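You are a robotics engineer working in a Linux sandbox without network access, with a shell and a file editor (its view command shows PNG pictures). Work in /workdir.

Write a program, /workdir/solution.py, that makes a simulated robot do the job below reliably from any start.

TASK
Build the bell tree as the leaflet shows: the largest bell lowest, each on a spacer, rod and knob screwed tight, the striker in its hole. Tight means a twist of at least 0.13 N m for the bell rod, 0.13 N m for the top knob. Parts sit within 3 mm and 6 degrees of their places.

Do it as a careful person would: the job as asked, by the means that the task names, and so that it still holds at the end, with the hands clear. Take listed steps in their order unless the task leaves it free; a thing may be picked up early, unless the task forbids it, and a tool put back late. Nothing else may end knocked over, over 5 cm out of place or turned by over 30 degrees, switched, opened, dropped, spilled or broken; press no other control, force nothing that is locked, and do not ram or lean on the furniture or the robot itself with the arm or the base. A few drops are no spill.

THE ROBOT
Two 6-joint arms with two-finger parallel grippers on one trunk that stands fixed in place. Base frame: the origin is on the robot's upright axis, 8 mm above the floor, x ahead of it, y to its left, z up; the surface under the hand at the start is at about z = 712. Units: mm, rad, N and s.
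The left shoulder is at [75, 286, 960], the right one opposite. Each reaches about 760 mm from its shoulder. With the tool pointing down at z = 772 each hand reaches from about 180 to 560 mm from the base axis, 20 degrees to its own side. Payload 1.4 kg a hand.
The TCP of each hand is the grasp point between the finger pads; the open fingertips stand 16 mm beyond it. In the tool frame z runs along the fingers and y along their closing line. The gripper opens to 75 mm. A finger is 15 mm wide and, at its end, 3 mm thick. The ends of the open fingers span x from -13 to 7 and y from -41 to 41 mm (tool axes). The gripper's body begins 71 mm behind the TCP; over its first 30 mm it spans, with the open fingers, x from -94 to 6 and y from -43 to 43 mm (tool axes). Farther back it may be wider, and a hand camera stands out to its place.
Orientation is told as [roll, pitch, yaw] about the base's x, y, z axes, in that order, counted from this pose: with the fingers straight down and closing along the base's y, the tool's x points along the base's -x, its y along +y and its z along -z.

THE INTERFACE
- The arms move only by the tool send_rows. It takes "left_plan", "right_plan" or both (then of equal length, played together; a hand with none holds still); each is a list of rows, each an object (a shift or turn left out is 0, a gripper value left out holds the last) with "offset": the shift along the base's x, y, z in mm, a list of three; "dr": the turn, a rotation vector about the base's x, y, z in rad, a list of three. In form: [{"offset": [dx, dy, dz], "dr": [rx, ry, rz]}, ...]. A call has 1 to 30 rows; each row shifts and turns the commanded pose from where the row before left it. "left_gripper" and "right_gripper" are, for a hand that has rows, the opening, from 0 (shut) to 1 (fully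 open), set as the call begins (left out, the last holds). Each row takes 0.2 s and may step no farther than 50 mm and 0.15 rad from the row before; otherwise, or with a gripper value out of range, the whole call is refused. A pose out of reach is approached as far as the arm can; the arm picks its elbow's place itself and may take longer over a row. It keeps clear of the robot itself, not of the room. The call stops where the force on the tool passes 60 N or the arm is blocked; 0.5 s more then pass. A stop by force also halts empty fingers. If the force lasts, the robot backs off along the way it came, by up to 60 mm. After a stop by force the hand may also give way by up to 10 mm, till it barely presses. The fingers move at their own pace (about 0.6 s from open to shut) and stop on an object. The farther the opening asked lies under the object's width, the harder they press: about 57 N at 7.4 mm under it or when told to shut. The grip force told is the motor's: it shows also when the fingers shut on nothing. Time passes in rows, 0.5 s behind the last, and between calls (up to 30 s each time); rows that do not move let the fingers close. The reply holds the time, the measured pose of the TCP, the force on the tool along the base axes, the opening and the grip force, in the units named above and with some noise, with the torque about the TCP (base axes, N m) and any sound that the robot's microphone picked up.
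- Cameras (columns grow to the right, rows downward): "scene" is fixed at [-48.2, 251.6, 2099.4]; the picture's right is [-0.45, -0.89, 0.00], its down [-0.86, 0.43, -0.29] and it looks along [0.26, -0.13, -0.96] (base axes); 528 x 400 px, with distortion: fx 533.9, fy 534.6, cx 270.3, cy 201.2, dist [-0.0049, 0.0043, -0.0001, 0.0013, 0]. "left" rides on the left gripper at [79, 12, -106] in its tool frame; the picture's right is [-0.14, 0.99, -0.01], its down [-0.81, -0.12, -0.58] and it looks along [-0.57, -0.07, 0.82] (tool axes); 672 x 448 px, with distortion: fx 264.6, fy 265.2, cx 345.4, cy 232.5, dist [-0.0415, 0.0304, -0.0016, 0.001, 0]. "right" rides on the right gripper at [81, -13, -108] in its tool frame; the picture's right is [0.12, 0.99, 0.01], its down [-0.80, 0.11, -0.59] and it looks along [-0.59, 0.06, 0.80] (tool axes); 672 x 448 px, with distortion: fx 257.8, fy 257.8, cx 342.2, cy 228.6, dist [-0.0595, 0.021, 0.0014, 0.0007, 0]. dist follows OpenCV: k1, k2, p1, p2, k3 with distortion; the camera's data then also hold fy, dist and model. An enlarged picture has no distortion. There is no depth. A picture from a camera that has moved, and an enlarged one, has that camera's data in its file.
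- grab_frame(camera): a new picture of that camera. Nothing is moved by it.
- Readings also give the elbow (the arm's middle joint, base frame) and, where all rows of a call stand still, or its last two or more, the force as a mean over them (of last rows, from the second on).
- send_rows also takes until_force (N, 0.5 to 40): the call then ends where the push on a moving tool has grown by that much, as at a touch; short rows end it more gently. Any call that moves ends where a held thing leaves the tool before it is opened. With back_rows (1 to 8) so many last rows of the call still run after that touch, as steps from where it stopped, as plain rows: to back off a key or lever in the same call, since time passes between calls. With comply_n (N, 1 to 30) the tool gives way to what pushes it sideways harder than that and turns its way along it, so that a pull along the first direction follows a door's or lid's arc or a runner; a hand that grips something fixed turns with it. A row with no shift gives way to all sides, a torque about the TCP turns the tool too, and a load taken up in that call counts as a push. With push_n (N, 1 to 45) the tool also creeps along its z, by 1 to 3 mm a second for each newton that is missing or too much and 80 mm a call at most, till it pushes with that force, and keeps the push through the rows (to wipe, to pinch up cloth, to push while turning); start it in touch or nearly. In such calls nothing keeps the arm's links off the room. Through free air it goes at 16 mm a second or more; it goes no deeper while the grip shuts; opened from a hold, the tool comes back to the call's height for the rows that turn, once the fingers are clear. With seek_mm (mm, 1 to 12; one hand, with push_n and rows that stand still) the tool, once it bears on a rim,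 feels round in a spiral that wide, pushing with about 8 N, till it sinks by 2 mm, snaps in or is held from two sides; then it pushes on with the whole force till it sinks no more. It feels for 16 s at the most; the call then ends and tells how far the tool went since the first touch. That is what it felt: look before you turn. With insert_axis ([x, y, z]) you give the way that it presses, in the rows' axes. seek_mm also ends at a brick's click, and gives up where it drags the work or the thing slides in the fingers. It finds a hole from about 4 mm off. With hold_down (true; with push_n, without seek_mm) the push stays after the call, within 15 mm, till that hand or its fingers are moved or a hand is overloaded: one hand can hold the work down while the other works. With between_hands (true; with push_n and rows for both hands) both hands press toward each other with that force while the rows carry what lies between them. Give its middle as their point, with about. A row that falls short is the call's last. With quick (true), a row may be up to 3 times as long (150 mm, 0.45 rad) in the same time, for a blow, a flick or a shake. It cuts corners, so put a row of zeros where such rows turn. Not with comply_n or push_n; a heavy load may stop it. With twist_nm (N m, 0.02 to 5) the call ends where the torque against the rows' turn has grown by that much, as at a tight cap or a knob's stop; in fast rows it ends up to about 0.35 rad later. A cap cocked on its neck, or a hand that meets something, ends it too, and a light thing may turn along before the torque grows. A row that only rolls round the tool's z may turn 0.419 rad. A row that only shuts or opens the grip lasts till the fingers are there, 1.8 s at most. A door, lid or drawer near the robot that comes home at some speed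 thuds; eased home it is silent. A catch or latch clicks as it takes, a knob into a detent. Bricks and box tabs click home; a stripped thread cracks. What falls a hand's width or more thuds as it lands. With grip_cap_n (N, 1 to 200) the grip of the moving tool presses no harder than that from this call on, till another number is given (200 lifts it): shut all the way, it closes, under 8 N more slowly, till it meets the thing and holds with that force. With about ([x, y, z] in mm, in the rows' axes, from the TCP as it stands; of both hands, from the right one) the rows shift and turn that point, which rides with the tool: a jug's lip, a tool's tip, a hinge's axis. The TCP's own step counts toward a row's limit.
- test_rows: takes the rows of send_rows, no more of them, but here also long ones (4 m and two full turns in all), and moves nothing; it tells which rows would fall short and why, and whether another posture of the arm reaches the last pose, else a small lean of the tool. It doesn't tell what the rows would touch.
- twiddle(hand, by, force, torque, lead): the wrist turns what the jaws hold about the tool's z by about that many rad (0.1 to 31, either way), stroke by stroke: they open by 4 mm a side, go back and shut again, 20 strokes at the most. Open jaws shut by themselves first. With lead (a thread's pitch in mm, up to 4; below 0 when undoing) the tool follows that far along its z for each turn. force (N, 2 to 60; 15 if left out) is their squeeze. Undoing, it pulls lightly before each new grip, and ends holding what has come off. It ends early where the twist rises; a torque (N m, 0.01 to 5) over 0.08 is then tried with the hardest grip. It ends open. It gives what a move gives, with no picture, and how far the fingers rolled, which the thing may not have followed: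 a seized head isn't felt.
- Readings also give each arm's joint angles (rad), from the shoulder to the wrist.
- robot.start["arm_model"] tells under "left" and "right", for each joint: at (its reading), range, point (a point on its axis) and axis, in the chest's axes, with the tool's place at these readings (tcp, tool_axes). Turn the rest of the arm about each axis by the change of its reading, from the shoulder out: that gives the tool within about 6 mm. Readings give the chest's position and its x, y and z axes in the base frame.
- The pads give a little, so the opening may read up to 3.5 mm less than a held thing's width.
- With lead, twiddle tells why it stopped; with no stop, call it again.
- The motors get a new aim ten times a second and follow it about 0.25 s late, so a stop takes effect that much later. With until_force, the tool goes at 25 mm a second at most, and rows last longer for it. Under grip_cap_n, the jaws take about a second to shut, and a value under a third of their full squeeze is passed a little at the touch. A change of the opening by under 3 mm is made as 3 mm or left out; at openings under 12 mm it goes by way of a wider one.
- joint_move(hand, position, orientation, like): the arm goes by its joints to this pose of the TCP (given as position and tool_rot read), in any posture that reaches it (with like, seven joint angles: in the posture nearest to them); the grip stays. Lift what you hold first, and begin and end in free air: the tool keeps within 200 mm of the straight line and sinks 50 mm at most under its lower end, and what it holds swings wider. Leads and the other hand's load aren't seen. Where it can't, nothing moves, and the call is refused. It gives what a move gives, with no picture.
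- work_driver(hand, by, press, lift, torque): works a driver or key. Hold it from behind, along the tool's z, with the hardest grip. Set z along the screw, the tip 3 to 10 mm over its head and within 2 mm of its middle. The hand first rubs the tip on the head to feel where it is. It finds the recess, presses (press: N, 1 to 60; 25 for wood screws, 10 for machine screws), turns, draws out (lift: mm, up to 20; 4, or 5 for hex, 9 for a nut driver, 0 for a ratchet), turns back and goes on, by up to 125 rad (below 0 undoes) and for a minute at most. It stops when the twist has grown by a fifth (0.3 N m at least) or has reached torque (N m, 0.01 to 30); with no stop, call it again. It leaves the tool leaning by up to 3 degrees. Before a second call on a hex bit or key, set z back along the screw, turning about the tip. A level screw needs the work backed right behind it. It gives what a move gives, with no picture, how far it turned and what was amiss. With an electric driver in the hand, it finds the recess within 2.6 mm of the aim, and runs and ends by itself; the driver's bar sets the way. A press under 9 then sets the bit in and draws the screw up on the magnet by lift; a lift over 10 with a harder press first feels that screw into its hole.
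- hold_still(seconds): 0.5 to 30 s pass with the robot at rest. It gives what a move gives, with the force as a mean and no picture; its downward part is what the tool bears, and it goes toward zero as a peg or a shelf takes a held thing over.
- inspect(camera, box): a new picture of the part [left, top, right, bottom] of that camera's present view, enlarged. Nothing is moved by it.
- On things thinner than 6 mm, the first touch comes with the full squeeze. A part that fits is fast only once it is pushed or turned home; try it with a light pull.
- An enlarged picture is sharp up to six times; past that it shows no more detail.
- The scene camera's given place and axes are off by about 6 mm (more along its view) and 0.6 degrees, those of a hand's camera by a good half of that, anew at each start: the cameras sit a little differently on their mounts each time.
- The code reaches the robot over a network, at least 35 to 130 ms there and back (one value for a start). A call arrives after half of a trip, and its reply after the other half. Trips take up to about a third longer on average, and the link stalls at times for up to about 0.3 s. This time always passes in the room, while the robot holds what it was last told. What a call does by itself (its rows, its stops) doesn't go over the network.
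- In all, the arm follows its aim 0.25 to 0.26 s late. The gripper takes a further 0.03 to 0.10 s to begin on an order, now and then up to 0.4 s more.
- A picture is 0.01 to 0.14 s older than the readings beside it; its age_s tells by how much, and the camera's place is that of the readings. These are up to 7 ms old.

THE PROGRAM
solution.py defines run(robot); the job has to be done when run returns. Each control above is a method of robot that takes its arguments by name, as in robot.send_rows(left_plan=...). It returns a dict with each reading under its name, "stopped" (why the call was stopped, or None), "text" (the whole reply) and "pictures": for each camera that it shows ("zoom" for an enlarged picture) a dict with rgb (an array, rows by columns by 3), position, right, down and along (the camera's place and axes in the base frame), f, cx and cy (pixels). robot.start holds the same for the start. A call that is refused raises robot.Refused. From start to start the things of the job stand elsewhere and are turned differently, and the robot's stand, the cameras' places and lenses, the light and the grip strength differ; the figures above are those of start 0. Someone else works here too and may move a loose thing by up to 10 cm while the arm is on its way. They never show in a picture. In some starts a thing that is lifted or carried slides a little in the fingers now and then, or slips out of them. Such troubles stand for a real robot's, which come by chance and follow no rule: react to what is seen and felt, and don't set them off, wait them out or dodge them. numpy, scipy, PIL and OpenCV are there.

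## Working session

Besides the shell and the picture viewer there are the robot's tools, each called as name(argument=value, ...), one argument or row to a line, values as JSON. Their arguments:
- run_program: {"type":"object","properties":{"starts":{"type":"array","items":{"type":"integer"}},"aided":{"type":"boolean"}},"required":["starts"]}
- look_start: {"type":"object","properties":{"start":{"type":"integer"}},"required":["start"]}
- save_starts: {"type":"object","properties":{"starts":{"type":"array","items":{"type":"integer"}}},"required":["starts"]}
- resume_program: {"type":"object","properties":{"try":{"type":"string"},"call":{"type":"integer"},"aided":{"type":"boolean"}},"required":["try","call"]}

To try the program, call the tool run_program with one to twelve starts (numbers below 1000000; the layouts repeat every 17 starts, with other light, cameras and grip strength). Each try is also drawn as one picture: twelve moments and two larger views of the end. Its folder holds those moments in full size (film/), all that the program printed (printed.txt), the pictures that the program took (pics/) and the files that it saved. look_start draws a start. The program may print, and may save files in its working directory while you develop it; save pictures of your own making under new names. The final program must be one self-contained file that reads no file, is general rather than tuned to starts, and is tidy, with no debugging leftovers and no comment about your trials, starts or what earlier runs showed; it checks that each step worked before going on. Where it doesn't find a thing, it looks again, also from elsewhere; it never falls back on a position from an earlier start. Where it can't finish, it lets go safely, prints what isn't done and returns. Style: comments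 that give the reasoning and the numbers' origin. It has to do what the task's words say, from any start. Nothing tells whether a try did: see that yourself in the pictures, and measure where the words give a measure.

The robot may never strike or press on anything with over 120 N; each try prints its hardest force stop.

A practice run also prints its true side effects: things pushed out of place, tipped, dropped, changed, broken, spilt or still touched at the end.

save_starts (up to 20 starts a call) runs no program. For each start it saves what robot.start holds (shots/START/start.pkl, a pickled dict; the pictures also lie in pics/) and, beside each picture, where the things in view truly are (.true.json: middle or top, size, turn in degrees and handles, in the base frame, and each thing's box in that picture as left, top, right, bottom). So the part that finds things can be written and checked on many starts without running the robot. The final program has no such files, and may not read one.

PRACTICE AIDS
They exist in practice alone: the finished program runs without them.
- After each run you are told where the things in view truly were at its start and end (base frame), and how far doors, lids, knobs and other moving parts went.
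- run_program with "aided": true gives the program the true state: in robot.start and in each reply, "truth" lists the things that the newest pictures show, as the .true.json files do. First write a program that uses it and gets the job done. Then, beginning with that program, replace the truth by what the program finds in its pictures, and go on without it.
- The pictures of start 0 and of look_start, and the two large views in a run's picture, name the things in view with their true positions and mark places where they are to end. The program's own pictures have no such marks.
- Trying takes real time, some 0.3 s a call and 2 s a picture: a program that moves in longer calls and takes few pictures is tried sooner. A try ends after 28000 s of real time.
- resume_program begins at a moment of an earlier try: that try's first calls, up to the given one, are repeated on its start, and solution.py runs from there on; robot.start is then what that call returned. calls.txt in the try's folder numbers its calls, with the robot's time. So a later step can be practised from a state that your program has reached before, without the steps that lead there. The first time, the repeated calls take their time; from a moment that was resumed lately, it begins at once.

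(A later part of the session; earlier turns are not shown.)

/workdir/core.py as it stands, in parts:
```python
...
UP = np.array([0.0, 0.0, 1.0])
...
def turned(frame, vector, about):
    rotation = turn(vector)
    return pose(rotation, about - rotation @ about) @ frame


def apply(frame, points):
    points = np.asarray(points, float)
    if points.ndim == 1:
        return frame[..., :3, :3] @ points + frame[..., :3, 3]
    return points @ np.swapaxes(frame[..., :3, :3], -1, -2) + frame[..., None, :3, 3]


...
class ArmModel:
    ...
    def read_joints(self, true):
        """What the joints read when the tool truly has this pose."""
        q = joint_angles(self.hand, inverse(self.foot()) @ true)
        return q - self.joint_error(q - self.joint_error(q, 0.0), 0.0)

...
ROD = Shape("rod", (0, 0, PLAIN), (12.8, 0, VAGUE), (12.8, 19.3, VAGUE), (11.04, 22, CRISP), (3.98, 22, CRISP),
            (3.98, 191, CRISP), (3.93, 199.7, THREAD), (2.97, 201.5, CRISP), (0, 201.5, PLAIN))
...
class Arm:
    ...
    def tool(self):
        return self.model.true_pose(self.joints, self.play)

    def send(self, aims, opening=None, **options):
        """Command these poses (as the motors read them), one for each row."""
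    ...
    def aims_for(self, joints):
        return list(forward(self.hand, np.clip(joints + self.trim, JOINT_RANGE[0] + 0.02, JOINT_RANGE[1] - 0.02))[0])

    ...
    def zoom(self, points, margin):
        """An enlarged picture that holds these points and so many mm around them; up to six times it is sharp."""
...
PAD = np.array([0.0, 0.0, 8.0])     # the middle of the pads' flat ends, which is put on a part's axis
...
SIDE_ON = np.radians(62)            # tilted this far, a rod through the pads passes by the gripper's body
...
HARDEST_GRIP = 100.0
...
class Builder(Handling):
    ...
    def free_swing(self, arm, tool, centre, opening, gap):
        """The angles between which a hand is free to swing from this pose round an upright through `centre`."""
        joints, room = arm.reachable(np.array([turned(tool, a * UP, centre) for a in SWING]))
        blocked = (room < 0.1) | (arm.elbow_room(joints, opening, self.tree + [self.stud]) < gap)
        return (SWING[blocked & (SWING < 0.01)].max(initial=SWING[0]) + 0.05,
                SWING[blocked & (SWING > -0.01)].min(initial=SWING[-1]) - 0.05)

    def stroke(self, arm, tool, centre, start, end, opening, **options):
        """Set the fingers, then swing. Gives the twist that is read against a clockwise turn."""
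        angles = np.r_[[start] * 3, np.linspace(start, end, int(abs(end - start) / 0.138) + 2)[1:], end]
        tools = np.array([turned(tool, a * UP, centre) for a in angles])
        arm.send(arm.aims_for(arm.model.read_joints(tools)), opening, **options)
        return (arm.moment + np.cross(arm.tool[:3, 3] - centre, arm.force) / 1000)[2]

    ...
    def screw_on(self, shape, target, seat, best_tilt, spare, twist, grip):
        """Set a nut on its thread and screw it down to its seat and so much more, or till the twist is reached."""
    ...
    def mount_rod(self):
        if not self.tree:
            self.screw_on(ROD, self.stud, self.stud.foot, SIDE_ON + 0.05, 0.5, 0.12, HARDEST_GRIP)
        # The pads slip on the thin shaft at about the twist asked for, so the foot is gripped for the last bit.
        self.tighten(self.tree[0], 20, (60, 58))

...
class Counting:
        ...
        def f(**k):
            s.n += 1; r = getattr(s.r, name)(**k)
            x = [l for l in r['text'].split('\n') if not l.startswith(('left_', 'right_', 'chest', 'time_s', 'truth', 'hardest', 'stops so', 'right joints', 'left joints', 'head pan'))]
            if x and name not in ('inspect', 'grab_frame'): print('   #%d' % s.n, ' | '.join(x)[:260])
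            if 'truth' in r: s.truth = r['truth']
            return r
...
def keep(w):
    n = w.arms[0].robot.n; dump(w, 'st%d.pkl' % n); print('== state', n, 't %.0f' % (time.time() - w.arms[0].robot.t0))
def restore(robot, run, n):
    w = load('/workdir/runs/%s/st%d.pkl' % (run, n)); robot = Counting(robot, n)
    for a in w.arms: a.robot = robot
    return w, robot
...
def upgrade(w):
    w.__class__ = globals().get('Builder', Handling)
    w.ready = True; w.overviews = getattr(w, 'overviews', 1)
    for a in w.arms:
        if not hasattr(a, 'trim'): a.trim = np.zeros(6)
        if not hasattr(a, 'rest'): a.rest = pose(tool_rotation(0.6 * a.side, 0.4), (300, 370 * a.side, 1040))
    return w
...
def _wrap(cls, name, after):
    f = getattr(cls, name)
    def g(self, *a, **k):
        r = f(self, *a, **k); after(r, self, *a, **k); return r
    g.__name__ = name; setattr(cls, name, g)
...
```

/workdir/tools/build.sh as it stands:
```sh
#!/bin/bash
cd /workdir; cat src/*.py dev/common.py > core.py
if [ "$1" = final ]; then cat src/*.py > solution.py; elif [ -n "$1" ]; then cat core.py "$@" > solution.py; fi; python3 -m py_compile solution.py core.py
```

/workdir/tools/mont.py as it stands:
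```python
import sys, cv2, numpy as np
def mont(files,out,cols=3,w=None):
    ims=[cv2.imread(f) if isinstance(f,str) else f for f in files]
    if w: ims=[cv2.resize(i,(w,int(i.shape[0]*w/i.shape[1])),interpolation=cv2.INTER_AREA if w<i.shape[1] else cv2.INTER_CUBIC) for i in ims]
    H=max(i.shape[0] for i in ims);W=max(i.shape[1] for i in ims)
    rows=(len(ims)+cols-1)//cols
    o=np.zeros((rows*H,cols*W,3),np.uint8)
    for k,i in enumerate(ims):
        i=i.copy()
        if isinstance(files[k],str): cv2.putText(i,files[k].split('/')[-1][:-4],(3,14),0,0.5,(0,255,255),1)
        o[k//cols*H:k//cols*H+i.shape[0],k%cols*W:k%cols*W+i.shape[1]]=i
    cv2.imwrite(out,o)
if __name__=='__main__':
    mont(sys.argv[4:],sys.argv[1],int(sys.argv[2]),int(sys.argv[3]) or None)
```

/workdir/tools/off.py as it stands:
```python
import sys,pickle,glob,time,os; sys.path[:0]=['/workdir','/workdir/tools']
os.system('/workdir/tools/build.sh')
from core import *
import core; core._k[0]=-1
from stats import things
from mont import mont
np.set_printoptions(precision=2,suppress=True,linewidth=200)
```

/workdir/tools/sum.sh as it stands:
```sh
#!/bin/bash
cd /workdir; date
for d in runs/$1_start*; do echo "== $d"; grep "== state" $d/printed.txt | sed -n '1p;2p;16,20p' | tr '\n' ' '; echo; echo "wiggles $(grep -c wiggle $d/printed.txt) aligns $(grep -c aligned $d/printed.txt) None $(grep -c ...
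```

```bash
cd /workdir && tools/sum.sh 054; echo; cut -c1-260 runs/054_start131/printed.txt | sed -n 2,50p
```

```text
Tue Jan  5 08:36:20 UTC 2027
== runs/054_start131
== state 149 t 306 
wiggles 1 aligns 1 None 0
11: 0.02/1.2 -0.06 0.02 -0.04 -0.01 0.02 0.09 -0.05 0.03 -0.02 0.01 0.03 0.00 -0.02 -0.01 0.02 -> False
12: 0.09/1.0 -0.08/1.4 0.02/1.4 0.08/1.4 0.06/1.4 0.09/1.4 0.04/1.4 0.08/1.4 0.11/1.4 0.05/1.4 0.08/1.4 0.09/1.4 -> False
13:Trying again: the rod does not come tight.
14: 0.02/1.0 0.07/1.4 0.07/1.4 0.08/1.4 0.03/1.4 0.07/1.4 0.06/1.4 0.01/1.4 0.10/1.4 0.07/1.4 0.08/1.4 0.07/1.4 0.05/1.4 -> False
15:Trying again: the rod does not come tight.
16: 0.11/1.0 0.04/1.4 0.08/1.4 0.07/1.4 -0.02/1.4 -0.03/1.4 0.06/1.4 0.03/1.4 0.09/1.4 0.04/1.4 0.04/1.4 0.07/1.4 0.02/1.4 -> False
17:Trying again: the rod does not come tight.
18: 0.07/1.0 0.05/1.4 0.05/1.4 0.06/1.4 0.06/1.4 0.08/1.4 0.11/1.4 0.07/1.4 0.01/1.4 -0.03/1.4 0.01/1.4 0.08/1.4 -> False
19:Trying again: the rod does not come tight.
20: 0.07/1.0 0.06/1.4 0.06/1.4 0.04/1.4 0.08/1.4 0.07/1.4 0.11/1.4 0.06/1.4 0.01/1.4 0.02/1.4 0.12/1.4 0.01/1.4 -> False
21:Trying again: the rod does not come tight.
22: 0.01/1.0 0.03/1.4 0.07/1.4 0.10/1.4 -0.17/1.4 0.09/1.4 0.02/1.4 0.06/1.4 0.08/1.4 0.05/1.4 0.09/1.4 0.04/1.4 0.03/1.4 -> False
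23:Giving up: the rod does not come tight. Not done: the rod, the red bell's spacer, the red bell, the orange bell's spacer, the orange bell, the yellow bell's spacer, the yellow bell, the g
== runs/054_start136
== state 155 t 335 == state 234 t 669 == state 591 t 1269 == state 1041 t 2645 == state 1127 t 3012 
wiggles 4 aligns 17 None 0
9: -0.02/1.2 -0.00 -0.04 0.02 0.06 0.01 0.03 0.02 -0.08 0.04 0.02 -0.03 -0.00 0.03 0.07 0.00 -> False
10: 0.00/1.2 0.47 -0.01/0.2 -> True
54:  look False yellow 0.73 [489.3, 438.3, 716.0] 0.5 f55
113:   seated False 0.47 [-0.13 -0.63 -0.57] 1.0 f125
123:Trying again: no hand can get at the knob.
124:   seated False 0.24 [-1.37  0.34 -2.27] 1.8 f134
125:Trying again: no hand can get at the knob.
126:   seated False 0.24 [-1.45  2.03 -0.58] 3.2 f135
127:Trying again: no hand can get at the knob.
128:   seated False 0.28 [-2.2   5.53  2.12] 2.0 f136
129:Trying again: no knob has been found.
130:   seated False 0.25 [-0.9   2.92  0.51] 2.9 f137
131:Trying again: no hand can get at the knob.
132:   seated False 0.20 [-1.71 -5.48 -0.64] 4.8 f138
135:#978 put knob 0.00 [385.7, -302.2, 740.8] 90.0
142: 0.07/1.2 0.01 0.01 0.03 0.10 0.03 0.02 0.03 0.05 0.04 0.01 0.03 -0.02 0.04 0.03 0.04 0.03 0.67 0.06/0.2 -> True
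145:#1045 striker True strike 0.70 [448.5, -283.4, 726.2] 5.0 f148
153: 1.4 0.5 =2.0 2.1 0.6 =3.6 4.0 0.1 =0.3#1122 stood strike 0.78 [402.0, -67.1, 729.6] 0.3 f167
154:#1127 striker True strike 0.70 [401.4, -69.5, 731.4] 0.2 f168
156:The bell tree is built: rod and knob are tight, and the striker stands in its hole.
== runs/054_start137
== state 152 t 313 == state 234 t 662 == state 716 t 1562 == state 790 t 2186 == state 1036 t 3344 
wiggles 6 aligns 18 None 3
11: 0.05/1.2 0.01 -0.00 0.00 0.00 -0.03 0.03 0.07 -0.01 0.05 0.00 0.02 0.04 0.15 0.02/0.2 -> True
12: 0.18/0.8 0.23/1.2 -0.00/0.2 -> True
19:   seated False 0.24 [-3.46 -0.94 -5.43] 4.9 f21
20:   seated False 0.25 [-0.23 -2.58  5.57] 4.2 f22
21:Trying again: the spacer is not seen at its place.
22:   seated False 0.14 [-4.44 -3.93  6.03] 6.2 f23
83:#555 put green  0.00 [345.6, 475.6, 726.1] 0.0
144: 0.53/1.2 -0.03/0.2 -> True
147:#795 striker True strike 0.74 [495.7, -124.8, 725.4] 5.0 f158
156: 0.4 0.6 =5.2 5.2 1.6 0.7 1.0 0.6 =3.0 0.6 0.5 =4.7 2.6 1.4 1.0 0.4 =1.7 1.8 1.3 0.2 =5.4 2.8 0.1 =2.6#980 stood strike 0.67 [410.0, 77.6, 729.2] 2.6 f200
157:#985 striker True strike 0.71 [410.7, 76.6, 729.1] 2.9 f201
159: 2.7 1.2 0.6 =5.5 6.3 1.0 0.2 =0.1#1031 stood strike 0.77 [410.8, 76.8, 730.3] 0.1 f211
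160:#1036 striker True strike 0.70 [410.7, 77.2, 728.9] 0.2 f212
162:The bell tree is built: rod and knob are tight, and the striker stands in its hole.
== runs/054_start139
== state 153 t 364 == state 246 t 814 == state 648 t 1574 == state 707 t 2207 == state 1312 t 5183 
wiggles 3 aligns 17 None 0
12: 0.02/1.2 -0.01 0.02 0.04 -0.03 0.02 0.03 0.01 0.05 0.03 0.05 0.03 0.03 0.15 0.05/0.2 0.08 0.16 -> False
13: 0.25/1.2 0.05/0.2 0.28 0.07/0.2 0.07 0.37 -0.01/0.2 -> True
115:#591 put spacer 0.00 [444.0, -339.2, 749.8] 90.0
137: 0.05/1.1 0.04 0.03 -0.01 0.00 0.05 -0.01 0.07 0.03 0.02 0.03 0.02 0.02 0.05 0.29 -0.01/0.2 -> True
140:#713 striker True strike 0.69 [490.7, -287.1, 740.6] 4.9 f161
147: 2.6 0.8 0.2 =3.9 4.5 0.6 =6.3 5.2 0.3 =5.2 5.0 0.7 0.8 0.5 =1.6 1.8 0.7 0.3 =5.0 5.0 0.4 =1.7#844 stood strike 0.73 [440.4, -60.9, 744.1] 1.7 f193
148:#849 striker True strike 0.65 [440.2, -62.0, 745.5] 2.1 f194
150: 3.8 0.5 =4.5 3.2 0.7 0.2 =4.3 4.6 2.2 3.6 1.7 1.9 =3.4 3.8 0.6 =3.5 3.8 0.6 =5.4 4.4 1.1 2.7 0.3 =5.1#988 stood strike 0.74 [440.1, -61.3, 742.8] 5.1 f220
151:#992 striker True strike 0.72 [441.9, -61.4, 743.2] 5.5 f221
155: 5.5 5.5 =5.5#1017 stood strike 0.62 [440.1, -61.5, 744.1] 5.5 f226
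156:#1021 striker True strike 0.72 [441.3, -59.3, 742.6] 5.5 f227
158:  look False strike 0.72 [441.3, -59.3, 742.6] 5.5 f228
159:Trying again: the striker is no longer where it was.
160:#1094 striker True strike 0.66 [439.9, -63.0, 746.0] 5.9 f229
161:#1102 striker True strike 0.57 [438.9, -61.4, 745.1] 4.9 f230
162:#1106 striker True strike 0.58 [438.2, -62.2, 745.7] 5.2 f231
165: 5.4 0.8 0.4 =1.8 1.5 0.0 =5.4 5.6 0.4 =6.0 4.1 0.2 =5.8 5.8 0.4 =5.1 6.3 0.6 =5.4#1206 stood strike 0.76 [440.0, -59.7, 744.5] 5.4 f252
166:#1211 striker True strike 0.59 [439.0, -61.8, 745.3] 5.7 f253
169: 5.9 0.8 0.7 0.2 =2.7 2.8 0.5 =5.6 6.4 0.9 0.6 =5.8 5.6 0.3 =5.0 5.0 0.7 0.3 =0.2#1307 stood strike 0.72 [441.5, -62.3, 745.3] 0.2 f274
170:#1312 striker True strike 0.57 [439.6, -62.6, 745.4] 0.1 f275
172:The bell tree is built: rod and knob are tight, and the striker stands in its hole.
== runs/054_start140
== state 160 t 342 == state 237 t 708 == state 627 t 1511 == state 695 t 2477 == state 772 t 2798 
wiggles 3 aligns 17 None 0
12: 0.01/1.2 0.03 -0.02 0.02 0.02 0.01 0.02 0.04 0.03 0.07 0.00 0.01 0.06 0.04 0.16 0.03/0.2 -> True
13: 0.62/1.2 0.03/0.2 -> True
96:   seated False 0.41 [ 1.52  3.36 -0.44] 1.9 f107
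108:#575 put spacer 0.00 [365.7, -309.4, 736.0] 90.0
132: 0.74/1.2 0.00/0.2 -> True
135:#701 striker True strike 0.75 [494.3, -265.5, 726.9] 5.1 f144
143: 0.5 1.4 0.3 =0.5#767 stood strike 0.69 [426.1, -55.4, 729.2] 0.5 f162
144:#772 striker True strike 0.68 [425.2, -56.1, 730.3] 0.3 f163
146:The bell tree is built: rod and knob are tight, and the striker stands in its hole.
== runs/054_start157
== state 154 t 321 == state 224 t 641 == state 633 t 1362 == state 688 t 1877 == state 809 t 2284 
wiggles 6 aligns 18 None 0
11: 0.01/1.2 0.02 0.01 0.05 0.03 0.03 0.07 0.03 -0.00 -0.01 0.02 0.04 0.04 0.11 0.16 -0.00/0.2 -> True
12: 0.25/1.2 0.01/0.2 -> True
114:#579 put spacer 0.00 [366.3, -309.6, 735.3] 90.0
136: 0.00/1.2 0.02 0.00 0.05 0.04 0.02 0.01 0.03 0.02 0.04 0.03 0.04 0.02 0.02 0.52 0.03/0.2 -> True
139:#692 striker True strike 0.69 [494.8, -266.7, 724.9] 5.0 f160
151: 0.6 0.9 0.0 =4.3 4.6 0.2 =4.4 4.6 0.4 =0.1#804 stood strike 0.79 [426.4, -55.4, 729.6] 0.1 f188
152:#809 striker True strike 0.73 [426.2, -56.8, 730.8] 0.1 f189
154:The bell tree is built: rod and knob are tight, and the striker stands in its hole.

== state 149 t 306
#149 grip rod 0.93 [485.4, -19.8, 735.7] 0.4 right merit 5.9 tilt 65 open 20
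  look True rod 0.70 [485.1, -20.2, 734.4] 0.4 f3
  held -0.6 [67.14  0.   39.59]
    l 0.80 0.66 [-1.5 -1.5 11.5] 0.2    r 0.75 0.72 [-0.6 -1.1 11. ] 0.6 f9
    l 0.80 0.66 [-0.7 -0.5 11.2] 0.2    r 0.76 0.73 [-0.4  0.3 11.3] 0.3 f13
   aligned [-0.9  -0.29 11.55] top [1.52 1.18 0.14]
   wiggle 0.5 [ 0.01 -0.47 -1.64]
   in [ 0.01 -0.47 -3.64]
 0.02/1.2 -0.06 0.02 -0.04 -0.01 0.02 0.09 -0.05 0.03 -0.02 0.01 0.03 0.00 -0.02 -0.01 0.02 -> False
 0.09/1.0 -0.08/1.4 0.02/1.4 0.08/1.4 0.06/1.4 0.09/1.4 0.04/1.4 0.08/1.4 0.11/1.4 0.05/1.4 0.08/1.4 0.09/1.4 -> False
Trying again: the rod does not come tight.
 0.02/1.0 0.07/1.4 0.07/1.4 0.08/1.4 0.03/1.4 0.07/1.4 0.06/1.4 0.01/1.4 0.10/1.4 0.07/1.4 0.08/1.4 0.07/1.4 0.05/1.4 -> False
Trying again: the rod does not come tight.
 0.11/1.0 0.04/1.4 0.08/1.4 0.07/1.4 -0.02/1.4 -0.03/1.4 0.06/1.4 0.03/1.4 0.09/1.4 0.04/1.4 0.04/1.4 0.07/1.4 0.02/1.4 -> False
Trying again: the rod does not come tight.
 0.07/1.0 0.05/1.4 0.05/1.4 0.06/1.4 0.06/1.4 0.08/1.4 0.11/1.4 0.07/1.4 0.01/1.4 -0.03/1.4 0.01/1.4 0.08/1.4 -> False
Trying again: the rod does not come tight.
 0.07/1.0 0.06/1.4 0.06/1.4 0.04/1.4 0.08/1.4 0.07/1.4 0.11/1.4 0.06/1.4 0.01/1.4 0.02/1.4 0.12/1.4 0.01/1.4 -> False
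Trying again: the rod does not come tight.
 0.01/1.0 0.03/1.4 0.07/1.4 0.10/1.4 -0.17/1.4 0.09/1.4 0.02/1.4 0.06/1.4 0.08/1.4 0.05/1.4 0.09/1.4 0.04/1.4 0.03/1.4 -> False
Giving up: the rod does not come tight. Not done: the rod, the red bell's spacer, the red bell, the orange bell's spacer, the orange bell, the yellow bell's spacer, the yellow bell, the green bell's spacer, the green bell, the teal bell's spacer, the teal bell
                                                                                                                                                                                                                                                                    
```

```bash
cd /workdir
d=runs/054_start131; ls $d | head -40 | tr '\n' ' '; echo; sed -n '185,190p;222,232p' $d/calls.txt | cut -c1-250; python3 tools/mont.py my/m.png 3 520 $d/fit0{10,12,14,15,16,19}.jpg; for s in 137 140; do echo $s; grep -A9 "grip knob" runs/054_start$s/printed.txt | cut -c1-150; done; sed -n 13,30p runs/054_start137/printed.txt | cut -c1-150
```

```text
calls.txt film film.png fit001.jpg fit002.jpg fit003.jpg fit004.jpg fit005.jpg fit006.jpg fit007.jpg fit008.jpg fit009.jpg fit010.jpg fit011.jpg fit012.jpg fit013.jpg fit014.jpg fit015.jpg fit016.jpg fit017.jpg fit018.jpg fit019.jpg pics printed.txt solution.py st149.pkl 
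185 360.8 s send_rows
186 364.0 s send_rows
187 369.3 s send_rows
188 374.5 s send_rows
189 379.9 s send_rows
190 385.2 s send_rows
222 537.7 s send_rows
223 543.8 s send_rows
224 543.9 s inspect
225 545.7 s send_rows
226 547.4 s send_rows
227 548.4 s send_rows
228 551.4 s send_rows
229 555.1 s send_rows
230 559.9 s send_rows
231 563.5 s send_rows
232 568.2 s send_rows
137
#716 grip knob 0.81 [258.6, 158.5, 725.3] 0.3 left merit 4.8 tilt 30 open 36
  held -0.6 [ 7.41 -0.   20.18]
    r 0.67 0.53 [ 1.3 -1.8 15. ] 0.7    l 0.67 0.61 [ 1.7 -0.3 14.6] 0.6 f150
    r 0.43 0.75 [-0.4  0.6 12.4] 0.0    l 0.66 0.60 [-0.5 -0.6 13. ] 0.2 f155
   aligned [-0.74 -0.52 13.12] top [-0.35  0.84 -1.72]
   wiggle 0.5 [-0.68 -0.23 -2.07]
   in [-0.68 -0.23 -4.07]
 0.01/1.2 0.06 -0.00 0.01 0.06 0.01 0.04 0.01 0.04 0.09 0.02 -0.01 0.06 0.13   #776 stopped in row 21 (left hand): the held thing left the tool; the c
While screwing on the knob, the left arm stopped: stopped in row 21 (left hand): the held thing left the tool; the commanded pose is now the measured 
 0.53/1.2 -0.03/0.2 -> True
140
#627 grip knob 0.78 [222.9, 114.2, 727.6] 0.1 left merit 3.9 tilt 50 open 37
  held -1.0 [10.69  0.   18.19]
    r 0.70 0.54 [-1.8 -1.2 15.3] 0.4    l 0.61 0.52 [-2.   0.8 15.1] 0.2 f141
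   aligned [-0.87 -0.11 14.67] top [ 1.29 -0.62 -1.54]
   in [ 0.47  0.16 -3.87]
 0.03/1.2 0.02 0.03 0.02 0.00 0.02 0.03 0.01 0.04 0.01 -0.01 0.01 0.04 0.08 0.23 0.07/0.2   #678 stopped in row 23 (left hand): the held thing left th
While screwing on the knob, the left arm stopped: stopped in row 23 (left hand): the held thing left the tool; the commanded pose is now the measured 
 0.74/1.2 0.00/0.2 -> True
   seated True 0.69 [-0.58  2.18  2.37] 0.6 f143
== state 695 t 2477
== state 234 t 662
#234 grip spacer 0.83 [300.3, 7.4, 726.6] 0.8 left merit 4.9 tilt 45 open 27
  held -1.4 [12.53 -0.   18.21]
    r 0.06 0.08 None 0.7    l 0.69 0.71 [ 0.6 -0.2 16.5] 1.1 f20
   aligned [ 0.83 -0.28 16.37] top [ 0.1   0.02 -2.32]
   in [ 5.7  -2.81 -5.64]
   seated False 0.24 [-3.46 -0.94 -5.43] 4.9 f21
   seated False 0.25 [-0.23 -2.58  5.57] 4.2 f22
Trying again: the spacer is not seen at its place.
   seated False 0.14 [-4.44 -3.93  6.03] 6.2 f23
#336 grip spacer 0.86 [303.9, -105.4, 727.6] 0.6 right merit 4.4 tilt 50 open 27
  held -1.3 [11.92  0.   18.5 ]
    l 0.77 0.77 [-0.3  3.3 14.4] 2.2    r 0.74 0.68 [ 0.2 -0.3 13.8] 1.9 f29
    l 0.77 0.77 [-3.2  1.9 13.4] 2.4    r 0.72 0.71 [-2.7 -1.9 13. ] 0.5 f33
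   aligned [-0.92  0.29 12.19] top [-0.52  0.47 -1.08]
   wiggle 0.5 [-0.84 -1.06 -8.1 ]
   in [ -0.84  -1.06 -10.1 ]
   seated True 0.66 [-1.88  0.86  1.46] 0.2 f34
```

View /workdir/my/m.png

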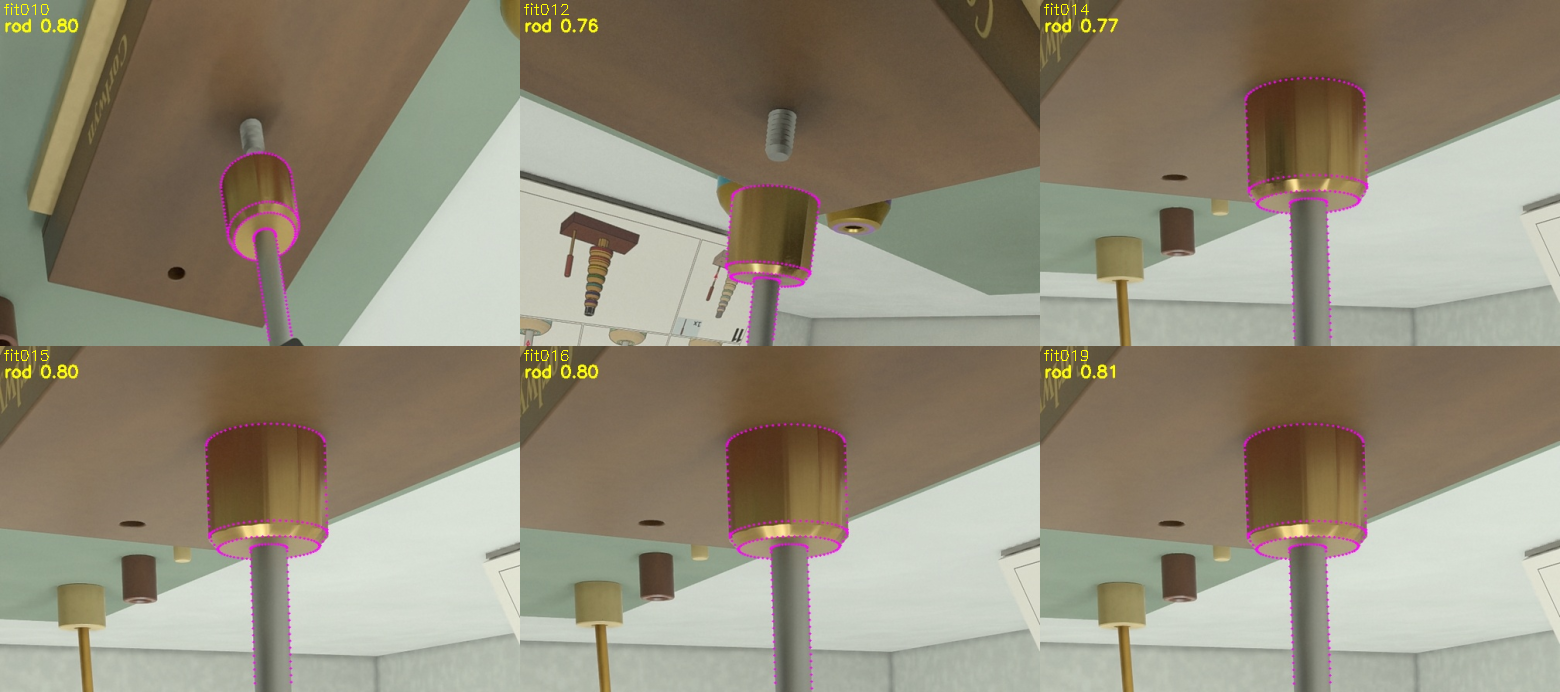

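```bash
cd /workdir && cat > dev/e17.py <<'E'
def run(robot):
  try:
    w,robot=restore(robot,'054_start131',149); upgrade(w); w.second_try=False
    n=[0]
    def after(r,w,arm,tool,c,a,b,o,**k):
        if a>b and w.tree:
            n[0]+=1
            print(' open %.1f'%arm.opening,'pad',apply(arm.tool,PAD)-c,'goal',apply(tool,PAD)-c,'F',arm.force)
            v=arm.other.zoom(c+20*UP,25); cv2.imwrite('o%d.jpg'%n[0],v.rgb[...,::-1])
            v=arm.zoom(c+20*UP,25); cv2.imwrite('s%d.jpg'%n[0],v.rgb[...,::-1])
            if n[0]==3: raise KeyError
    _wrap(Builder,'stroke',after)
    _wrap(Arm,'settle',lambda r,a,tool,*x: print('settle',r,apply(a.tool,PAD)-apply(tool,PAD),a.trim))
    _wrap(Workshop,'fit',lambda r,w,t,*a,**k: w.tree and print('fit',r.foot-t.foot))
    w.mount_rod()
  except Exception:
    import traceback; print('FAILED',traceback.format_exc()[-200:])
E
tools/build.sh dev/e17.py
```

```text
(no output)
```

resume_program(
  try="054_start131",
  call=149,
)

```text
start 131: the program ran to its end; ended at 562 s after 87 calls; force stops 0; side effects: none; picture: runs/055_start131/film.png
truly, at the start (base frame, mm): wooden spacer middle [448.0, -247.0, 741.0], turned -27.0 degrees; red banded bell middle [364.0, 378.0, 741.0], turned -83.0 degrees; wooden spacer middle [384.0, -35.0, 741.0], turned -108.0 degrees; orange banded bell middle [262.0, 177.0, 741.0], turned -122.0 degrees; wooden spacer middle [343.0, -125.0, 741.0], turned 112.0 degrees; yellow banded bell middle [357.0, 537.0, 728.0], turned 155.0 degrees; wooden spacer middle [340.0, -40.0, 741.0], turned -157.0 degrees; green banded bell middle [192.0, 284.0, 736.0], turned -38.0 degrees; wooden spacer middle [309.0, -228.0, 741.0], turned 53.0 degrees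; teal banded bell middle [499.0, 185.0, 741.0], turned 2.0 degrees; wooden spacer middle [253.0, -40.0, 741.0], turned 15.0 degrees; blue banded bell middle [316.0, 458.0, 741.0], turned -83.0 degrees; wooden spacer middle [505.0, -93.0, 741.0], turned -17.0 degrees; purple banded bell middle [464.0, 221.0, 741.0], turned -103.0 degrees; bell striker middle [515.0, -171.0, 798.0], turned -83.0 degrees; bell rod middle [481.0, -28.0, 828.0], turned -129.0 degrees
truly, at the end (base frame, mm): wooden spacer middle [448.0, -247.0, 741.0], turned -27.0 degrees; red banded bell middle [364.0, 378.0, 741.0], turned -83.0 degrees; wooden spacer middle [385.0, -35.0, 741.0], turned -108.0 degrees; orange banded bell middle [262.0, 177.0, 741.0], turned -122.0 degrees; wooden spacer middle [343.0, -125.0, 741.0], turned 112.0 degrees; yellow banded bell middle [357.0, 537.0, 728.0], turned 155.0 degrees; wooden spacer middle [340.0, -40.0, 741.0], turned -157.0 degrees; green banded bell middle [191.0, 284.0, 736.0], turned -38.0 degrees; wooden spacer middle [309.0, -228.0, 741.0], turned 53.0 degrees; teal banded bell middle [499.0, 185.0, 741.0], turned 2.0 degrees; wooden spacer middle [253.0, -40.0, 741.0], turned 15.0 degrees; blue banded bell middle [317.0, 459.0, 741.0], turned -83.0 degrees; wooden spacer middle [505.0, -93.0, 741.0], turned -17.0 degrees; purple banded bell middle [464.0, 221.0, 741.0], turned -103.0 degrees; bell striker middle [516.0, -172.0, 798.0], turned -83.0 degrees; bell rod middle [424.0, 108.0, 851.0], turned 146.0 degrees
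#149 grip rod 0.93 [485.4, -19.8, 735.7] 0.4 right merit 5.9 tilt 65 open 20
settle True [ 1.59 -1.3   3.38] [0. 0. 0. 0. 0. 0.]
settle True [ 1.58 -0.39  2.12] [0. 0. 0. 0. 0. 0.]
  held -1.0 [70.73  0.   39.47]
settle False [-0.22  0.59  0.64] [ 0.01 -0.01 -0.   -0.03  0.01  0.  ]
    l 0.80 0.71 [-1.  -0.1 14.4] 0.3    r 0.76 0.73 [-0.1 -0.2 13.6] 0.6 f7
   aligned [-0.49 -0.64 13.76] top [0.9  1.38 0.11]
settle False [ 0.21 -1.12 -0.84] [ 0.   -0.01 -0.   -0.03  0.    0.  ]
   in [ 0.3  -0.81 -3.55]
 0.07/1.2 0.00 0.03 0.10 0.07 0.03 0.02 -0.01 0.03 -0.01 -0.01 0.01 0.01 -0.00 -0.03 0.02 -> False
fit [ 1.34 -0.01 -0.61]
settle True [-0.65 -0.52 -0.81] [-0.01  0.01  0.   -0.01 -0.01 -0.  ]
 0.10/1.0 open 24.2 pad [-1.05 -0.38 20.16] goal [ 0.  0. 20.] F [-0.3  0.  -0.9]
 0.20/1.4 open 23.4 pad [-0.07  0.5  21.88] goal [ 0.    0.   19.81] F [2.6 0.5 0.2]
 0.20/1.4 open 23.4 pad [-0.29 -0.27 21.66] goal [ 0.    0.   19.55] F [ 0.5 -0.1 -1.3]
FAILED ); after(r, self, *a, **k); return r
                          ~~~~~^^^^^^^^^^^^^^^^^^
  File "solution.py", line 2295, in after
    if n[0]==3: raise KeyError
                ^^^^^^^^^^^^^^
KeyError
```

```bash
cd /workdir; d=runs/055_start131; python3 tools/mont.py my/m.png 2 600 $d/o1.jpg $d/o3.jpg $d/s1.jpg $d/s3.jpg
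```

```text
(no output)
```

View /workdir/my/m.png

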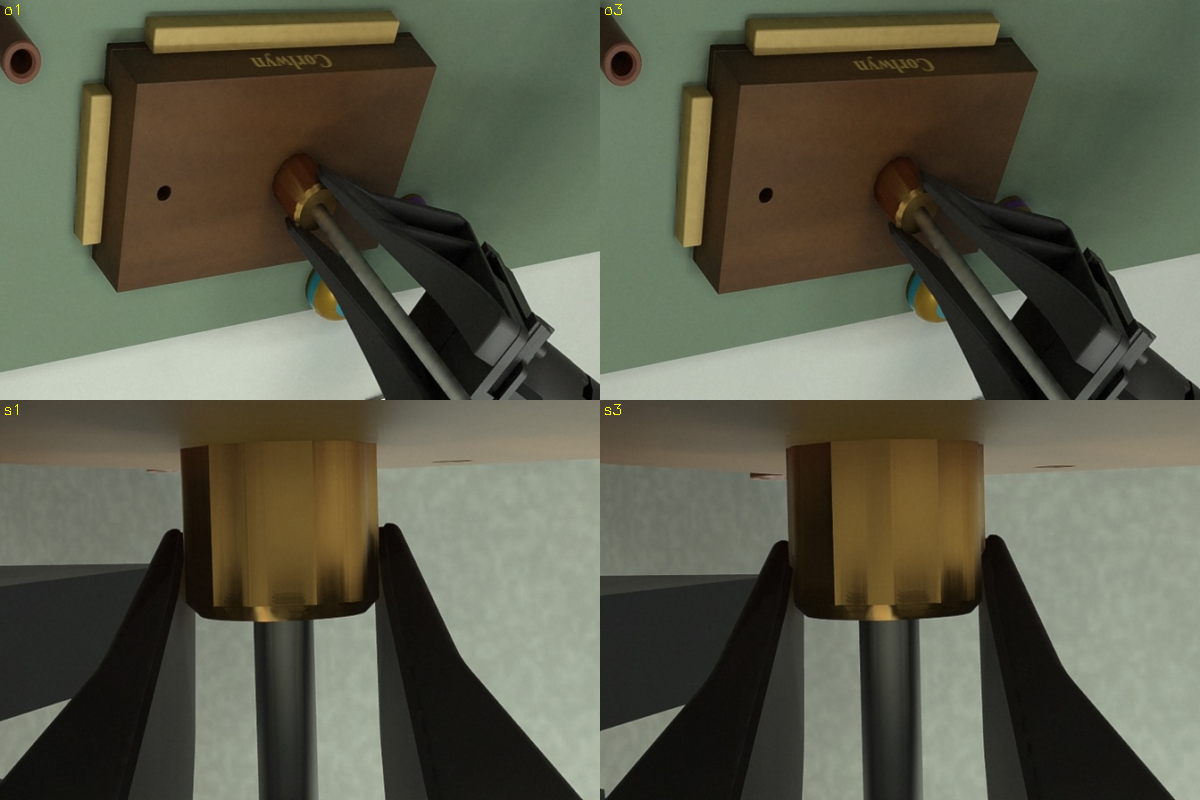

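```bash
cd /workdir && cat > dev/e17.py <<'E'
def run(robot):
  try:
    w,robot=restore(robot,'054_start131',149); upgrade(w); w.second_try=False
    w.screw_on(ROD, w.stud, w.stud.foot, SIDE_ON + 0.05, 0.5, 0.12, HARDEST_GRIP); keep(w)
    def rd(arm,tool,centre,opening,travel,twist,grip):
        low,high=w.free_swing(arm,tool,centre,opening,1); arm.load,arm.trim=None,np.zeros(6)
        w.stroke(arm,tool,centre,0,high,opening)
        for k in range(3):
            a=high; out=[]
            while a-.08>low:
                arm.send(arm.aims_for(arm.model.read_joints(np.array([turned(tool,x*UP,centre) for x in [a]*(5 if a==high else 0)+[a-.08]*2]))),0,grip_cap_n=grip)
                out.append('%.2f(%.1f)'%((arm.moment+np.cross(arm.tool[:3,3]-centre,arm.force)/1000)[2],arm.opening)); a-=.08
            print(' '.join(out))
            w.stroke(arm,tool,centre,a,high,opening)
        w.stroke(arm,tool,centre,high,0,opening)
        return True
    w.run_down=rd
    w.mount_rod()
  except Exception:
    import traceback; print('FAILED',traceback.format_exc()[-200:])
E
tools/build.sh dev/e17.py
```

```text
(no output)
```

resume_program(
  try="054_start131",
  call=149,
)

```text
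start 131: the program ran to its end; ended at 605 s after 123 calls; force stops 0; side effects: none; picture: runs/056_start131/film.png
truly, at the start (base frame, mm): wooden spacer middle [448.0, -247.0, 741.0], turned -27.0 degrees; red banded bell middle [364.0, 378.0, 741.0], turned -83.0 degrees; wooden spacer middle [384.0, -35.0, 741.0], turned -108.0 degrees; orange banded bell middle [262.0, 177.0, 741.0], turned -122.0 degrees; wooden spacer middle [343.0, -125.0, 741.0], turned 112.0 degrees; yellow banded bell middle [357.0, 537.0, 728.0], turned 155.0 degrees; wooden spacer middle [340.0, -40.0, 741.0], turned -157.0 degrees; green banded bell middle [192.0, 284.0, 736.0], turned -38.0 degrees; wooden spacer middle [309.0, -228.0, 741.0], turned 53.0 degrees; teal banded bell middle [499.0, 185.0, 741.0], turned 2.0 degrees; wooden spacer middle [253.0, -40.0, 741.0], turned 15.0 degrees; blue banded bell middle [316.0, 458.0, 741.0], turned -83.0 degrees; wooden spacer middle [505.0, -93.0, 741.0], turned -17.0 degrees; purple banded bell middle [464.0, 221.0, 741.0], turned -103.0 degrees; bell striker middle [515.0, -171.0, 798.0], turned -83.0 degrees; bell rod middle [481.0, -28.0, 828.0], turned -129.0 degrees
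truly, at the end (base frame, mm): wooden spacer middle [448.0, -247.0, 741.0], turned -27.0 degrees; red banded bell middle [364.0, 378.0, 741.0], turned -83.0 degrees; wooden spacer middle [385.0, -35.0, 741.0], turned -108.0 degrees; orange banded bell middle [262.0, 178.0, 741.0], turned -122.0 degrees; wooden spacer middle [343.0, -125.0, 741.0], turned 112.0 degrees; yellow banded bell middle [357.0, 537.0, 728.0], turned 155.0 degrees; wooden spacer middle [340.0, -40.0, 741.0], turned -157.0 degrees; green banded bell middle [191.0, 284.0, 736.0], turned -38.0 degrees; wooden spacer middle [309.0, -228.0, 741.0], turned 53.0 degrees; teal banded bell middle [499.0, 185.0, 741.0], turned 2.0 degrees; wooden spacer middle [253.0, -40.0, 741.0], turned 15.0 degrees; blue banded bell middle [317.0, 459.0, 741.0], turned -83.0 degrees; wooden spacer middle [505.0, -93.0, 741.0], turned -17.0 degrees; purple banded bell middle [464.0, 221.0, 741.0], turned -103.0 degrees; bell striker middle [516.0, -172.0, 798.0], turned -84.0 degrees; bell rod middle [424.0, 108.0, 851.0], turned 145.0 degrees
#149 grip rod 0.93 [485.4, -19.8, 735.7] 0.4 right merit 5.9 tilt 65 open 20
  held -1.0 [70.45  0.   38.36]
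    l 0.81 0.61 [-1.8 -1.7 11.7] 0.1    r 0.76 0.72 [-0.9 -1.4 11.1] 0.4 f7
    l 0.81 0.68 [-0.6  0.1 11.6] 0.0    r 0.76 0.71 [-0.1  0.8 11.5] 0.0 f11
   aligned [-0.67  0.16 11.76] top [ 1.1   1.22 -0.06]
   in [ 0.54  0.67 -3.06]
 0.01/1.2 -0.01 0.00 0.01 -0.01 0.04 0.06 -0.00 0.05 0.01 -0.00 0.01 -0.00 0.03 -0.03 -0.02 -> False
== state 206 t 302
0.03(23.8) 0.03(23.8) 0.03(23.8) 0.06(23.8) 0.05(23.8) 0.04(23.8) 0.06(23.8) 0.06(23.8) 0.06(23.8) 0.07(23.8) 0.11(23.8) 0.16(23.8) 0.06(23.8) 0.12(23.8) 0.12(23.8) 0.09(23.8) 0.03(23.4)
0.20(24.2) 0.14(24.2) 0.10(24.2) 0.03(23.8) 0.13(23.4) 0.33(23.4) 0.31(23.8) 0.25(23.8) 0.23(23.8) 0.19(23.8) 0.09(23.4) 0.25(23.4) 0.23(23.8) 0.17(23.8) 0.19(23.8) 0.16(23.8) 0.07(23.4)
0.29(23.8) 0.26(23.8) 0.16(23.8) 0.07(23.4) 0.23(23.4) 0.35(23.4) 0.35(23.8) 0.32(23.8) 0.21(23.8) 0.11(23.8) 0.16(23.4) 0.31(23.4) 0.33(23.8) 0.28(23.8) 0.13(23.8) 0.21(23.8) 0.01(23.4)
 0.01/0.4
```

```bash
cd /workdir && d=runs/054_start137; python3 tools/mont.py my/m.png 3 520 $d/fit0{17,19,20,21,22,26}.jpg; grep -n "scale" runs/054_start136/printed.txt | grep -o "knob[^']*"; sed -n 120,141p runs/054_start136/printed.txt | cut -c1-150; cat tools/t_plan.py; cat tools/offw.py
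```

```text
knob 0.67 [182.8, 41.9, 725.4] 88.9
   in [-0.61 -0.37 -9.42]
   seated True 0.76 [0.45 0.49 0.98] 0.9 f133
== state 591 t 1269
Trying again: no hand can get at the knob.
   seated False 0.24 [-1.37  0.34 -2.27] 1.8 f134
Trying again: no hand can get at the knob.
   seated False 0.24 [-1.45  2.03 -0.58] 3.2 f135
Trying again: no hand can get at the knob.
   seated False 0.28 [-2.2   5.53  2.12] 2.0 f136
Trying again: no knob has been found.
   seated False 0.25 [-0.9   2.92  0.51] 2.9 f137
Trying again: no hand can get at the knob.
   seated False 0.20 [-1.71 -5.48 -0.64] 4.8 f138
#960 grip knob 0.70 [183.7, 41.0, 724.5] 91.6 right merit -1.1 tilt 122 open 37
  held -1.3 [-10.14   0.     6.4 ]
#978 put knob 0.00 [385.7, -302.2, 740.8] 90.0
#978 grip knob 0.00 [385.7, -302.2, 740.8] 90.0 right merit 4.0 tilt 55 open 37
  look True knob 0.70 [387.0, -297.9, 740.5] 90.8 f140
  held -1.3 [10.73 -0.   17.44]
    l 0.66 0.52 [ 0.1  1.1 15.9] 0.8    r 0.36 0.75 [ 1.9  1.  15.1] 0.0 f146
   aligned [ 1.04  0.12 15.33] top [-0.25  0.85 -2.93]
   in [ 0.59 -0.09 -2.18]
from offw import *
def goals_for(w,shape):
    rod=w.tree[0]; return [Thing(shape,f,UP,w.scale) for f in (rod.top+40*UP,rod.top-(96 if shape is not KNOB else 5)*UP)]
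def test(w,th,label):
    t0=time.time(); goals=goals_for(w,th.shape); g=w.plan_grasp(th,goals,.7); out='direct'
    if not g:
        g=w.plan_grasp(th,(),.2); out='reloc' if g else 'NONE'
        if g:
            arm=g.arm; tool=grasp_pose(g.way,g.rotation); arm.load=g.way.carried(inverse(tool)); s0=slant_of(arm.load)
            gaps,r=arm.gaps(arm.model.read_joints(tool),g.opening,None,arm.other.bulk(),[th]); out+=' cam %.1f rest %.1f'%(gaps[0,:16].min(),gaps[0,16:].min())
            w.room.things.remove(th)
            try: out+=" slant %.0f"%np.degrees(s0)
            except Trouble as e: out+=str(e)
            arm.load=None; w.room.things.append(th)
    print(' ',label,out,g and '%s m%.1f yaw %.0f tilt %.0f'%(g.arm.hand,g.merit,np.degrees(np.arctan2(-g.rotation[0,1],g.rotation[1,1])),np.degrees(np.arctan2(-g.rotation[2,0],-g.rotation[2,2]))),'%.0fs'%(time.time()-t0),flush=True)
if __name__=='__main__':
  for run in ('035_start85','035_start86','035_start87','035_start90'):
    w=loadw(run,first(run)); vs=overviews(w,run)[0]; T=inverse(to_truth(w,int(run[-2:]))); w.room.beam=beam_slab(vs); M=w.room.beam.frame@inverse(BEAM.frame)
    print(run,'beam',M[0,3],np.degrees(turn_vector(M[:3,:3])[2]),'truth',T[0,3],np.degrees(turn_vector(T[:3,:3])[2]))
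    w.room.things.remove(find(w,ROD)[0]); w.mounted(Thing(ROD,w.stud.foot,UP,w.scale)); w.room.unknown=[]
    for th in list(w.loose_things()):
        if th.foot[0]<245 and th.shape is not HOLDER: test(w,th,show(th))
    if run[-2:] in ('86','90'):
      for y in (330,420,480):
        mat=w.room.mat; p=apply(mat.frame,[-mat.half[0]-7,y-mat.frame[1,3]+20,-4]); th=Thing(BELLS[3],p,mat.frame[:3,:3]@[-.44,0,.9],w.scale); w.room.things.append(th)
        test(w,th,'synthetic true x %.0f y %.0f'%tuple(apply(inverse(T),th.middle)[:2])); w.room.things.remove(th)
from off import *
def loadw(run,n):
    return load('/workdir/runs/%s/st%d.pkl'%(run,n))
import json
def pic(w,run,n,hand,opening,play=0):
    f=glob.glob('/workdir/runs/%s/pics/%03d_*.json'%(run,n))[0]; d=json.load(open(f)); d['rgb']=cv2.imread(f[:-4]+'png')[...,::-1]
    v=View(d); w.models[hand].register(v,play); v.opening=opening; return v
def first(run): return min(int(f.split('st')[-1][:-4]) for f in glob.glob('/workdir/runs/%s/st*.pkl'%run))
def closeups(w,run,p,rng=slice(8,60)):
    vs=[]
    for f in sorted(glob.glob('/workdir/runs/%s/pics/*_zoom.json'%run),key=lambda f:int(f.split('/')[-1].split('_')[0]))[rng]:
        d=json.load(open(f)); d['rgb']=np.zeros((448,672,3),'u1'); v=View(d); v.opening=2
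        w.models[w.arms_by_nearness(p)[0].hand].register(v,0)
        if norm(v.project(p)-v.size/2)<90: v.rgb=cv2.imread(f[:-4]+'png')[...,::-1]; vs.append(v)
    return vs
def grid(ims,cols,wd,out='/workdir/my/a.png'):
    ims=[cv2.resize(i,(wd,wd*2//3),interpolation=cv2.INTER_AREA) for i in ims]; ims+=[0*ims[0]]*(-len(ims)%cols)
    cv2.imwrite(out,np.vstack([np.hstack(ims[k:k+cols]) for k in range(0,len(ims),cols)]))
def plist(run): return sorted((int(f.split('/')[-1].split('_')[0]),f.split('_')[-1][:-5]) for f in glob.glob('/workdir/runs/%s/pics/*.json'%run))
def overviews(w,run):
    out=[];cur=[]
    for n,k in plist(run):
        if n and k in HANDS:
            if cur and cur[-1].hand=='right' and k=='left': out.append(cur);cur=[]
            cur.append(pic(w,run,n,k,2))
    return out+[cur]
def masks_of(vs): return tuple(zip(*sum([colour_masks([v for v in vs if v.hand==h]) for h in HANDS],[])))
def to_truth(w,start):
    A,B=[],[]
    for t in things(start%17):
        for th in w.room.things:
            if th.shape.name.split()[0] in t['name'] and th.shape in (SPACER,*BELLS) and norm((th.middle-t['centre'])[:2])<30: A.append(th.middle);B.append(t['centre'])
    A,B=np.array(A),np.array(B); a,b=A[:,0]+1j*A[:,1],B[:,0]+1j*B[:,1]; yaw=np.angle(np.sum((b-b.mean())*np.conj(a-a.mean())))
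    R=turn(UP*yaw); return pose(R,(B.mean(0)-R@A.mean(0))*[1,1,0])
```

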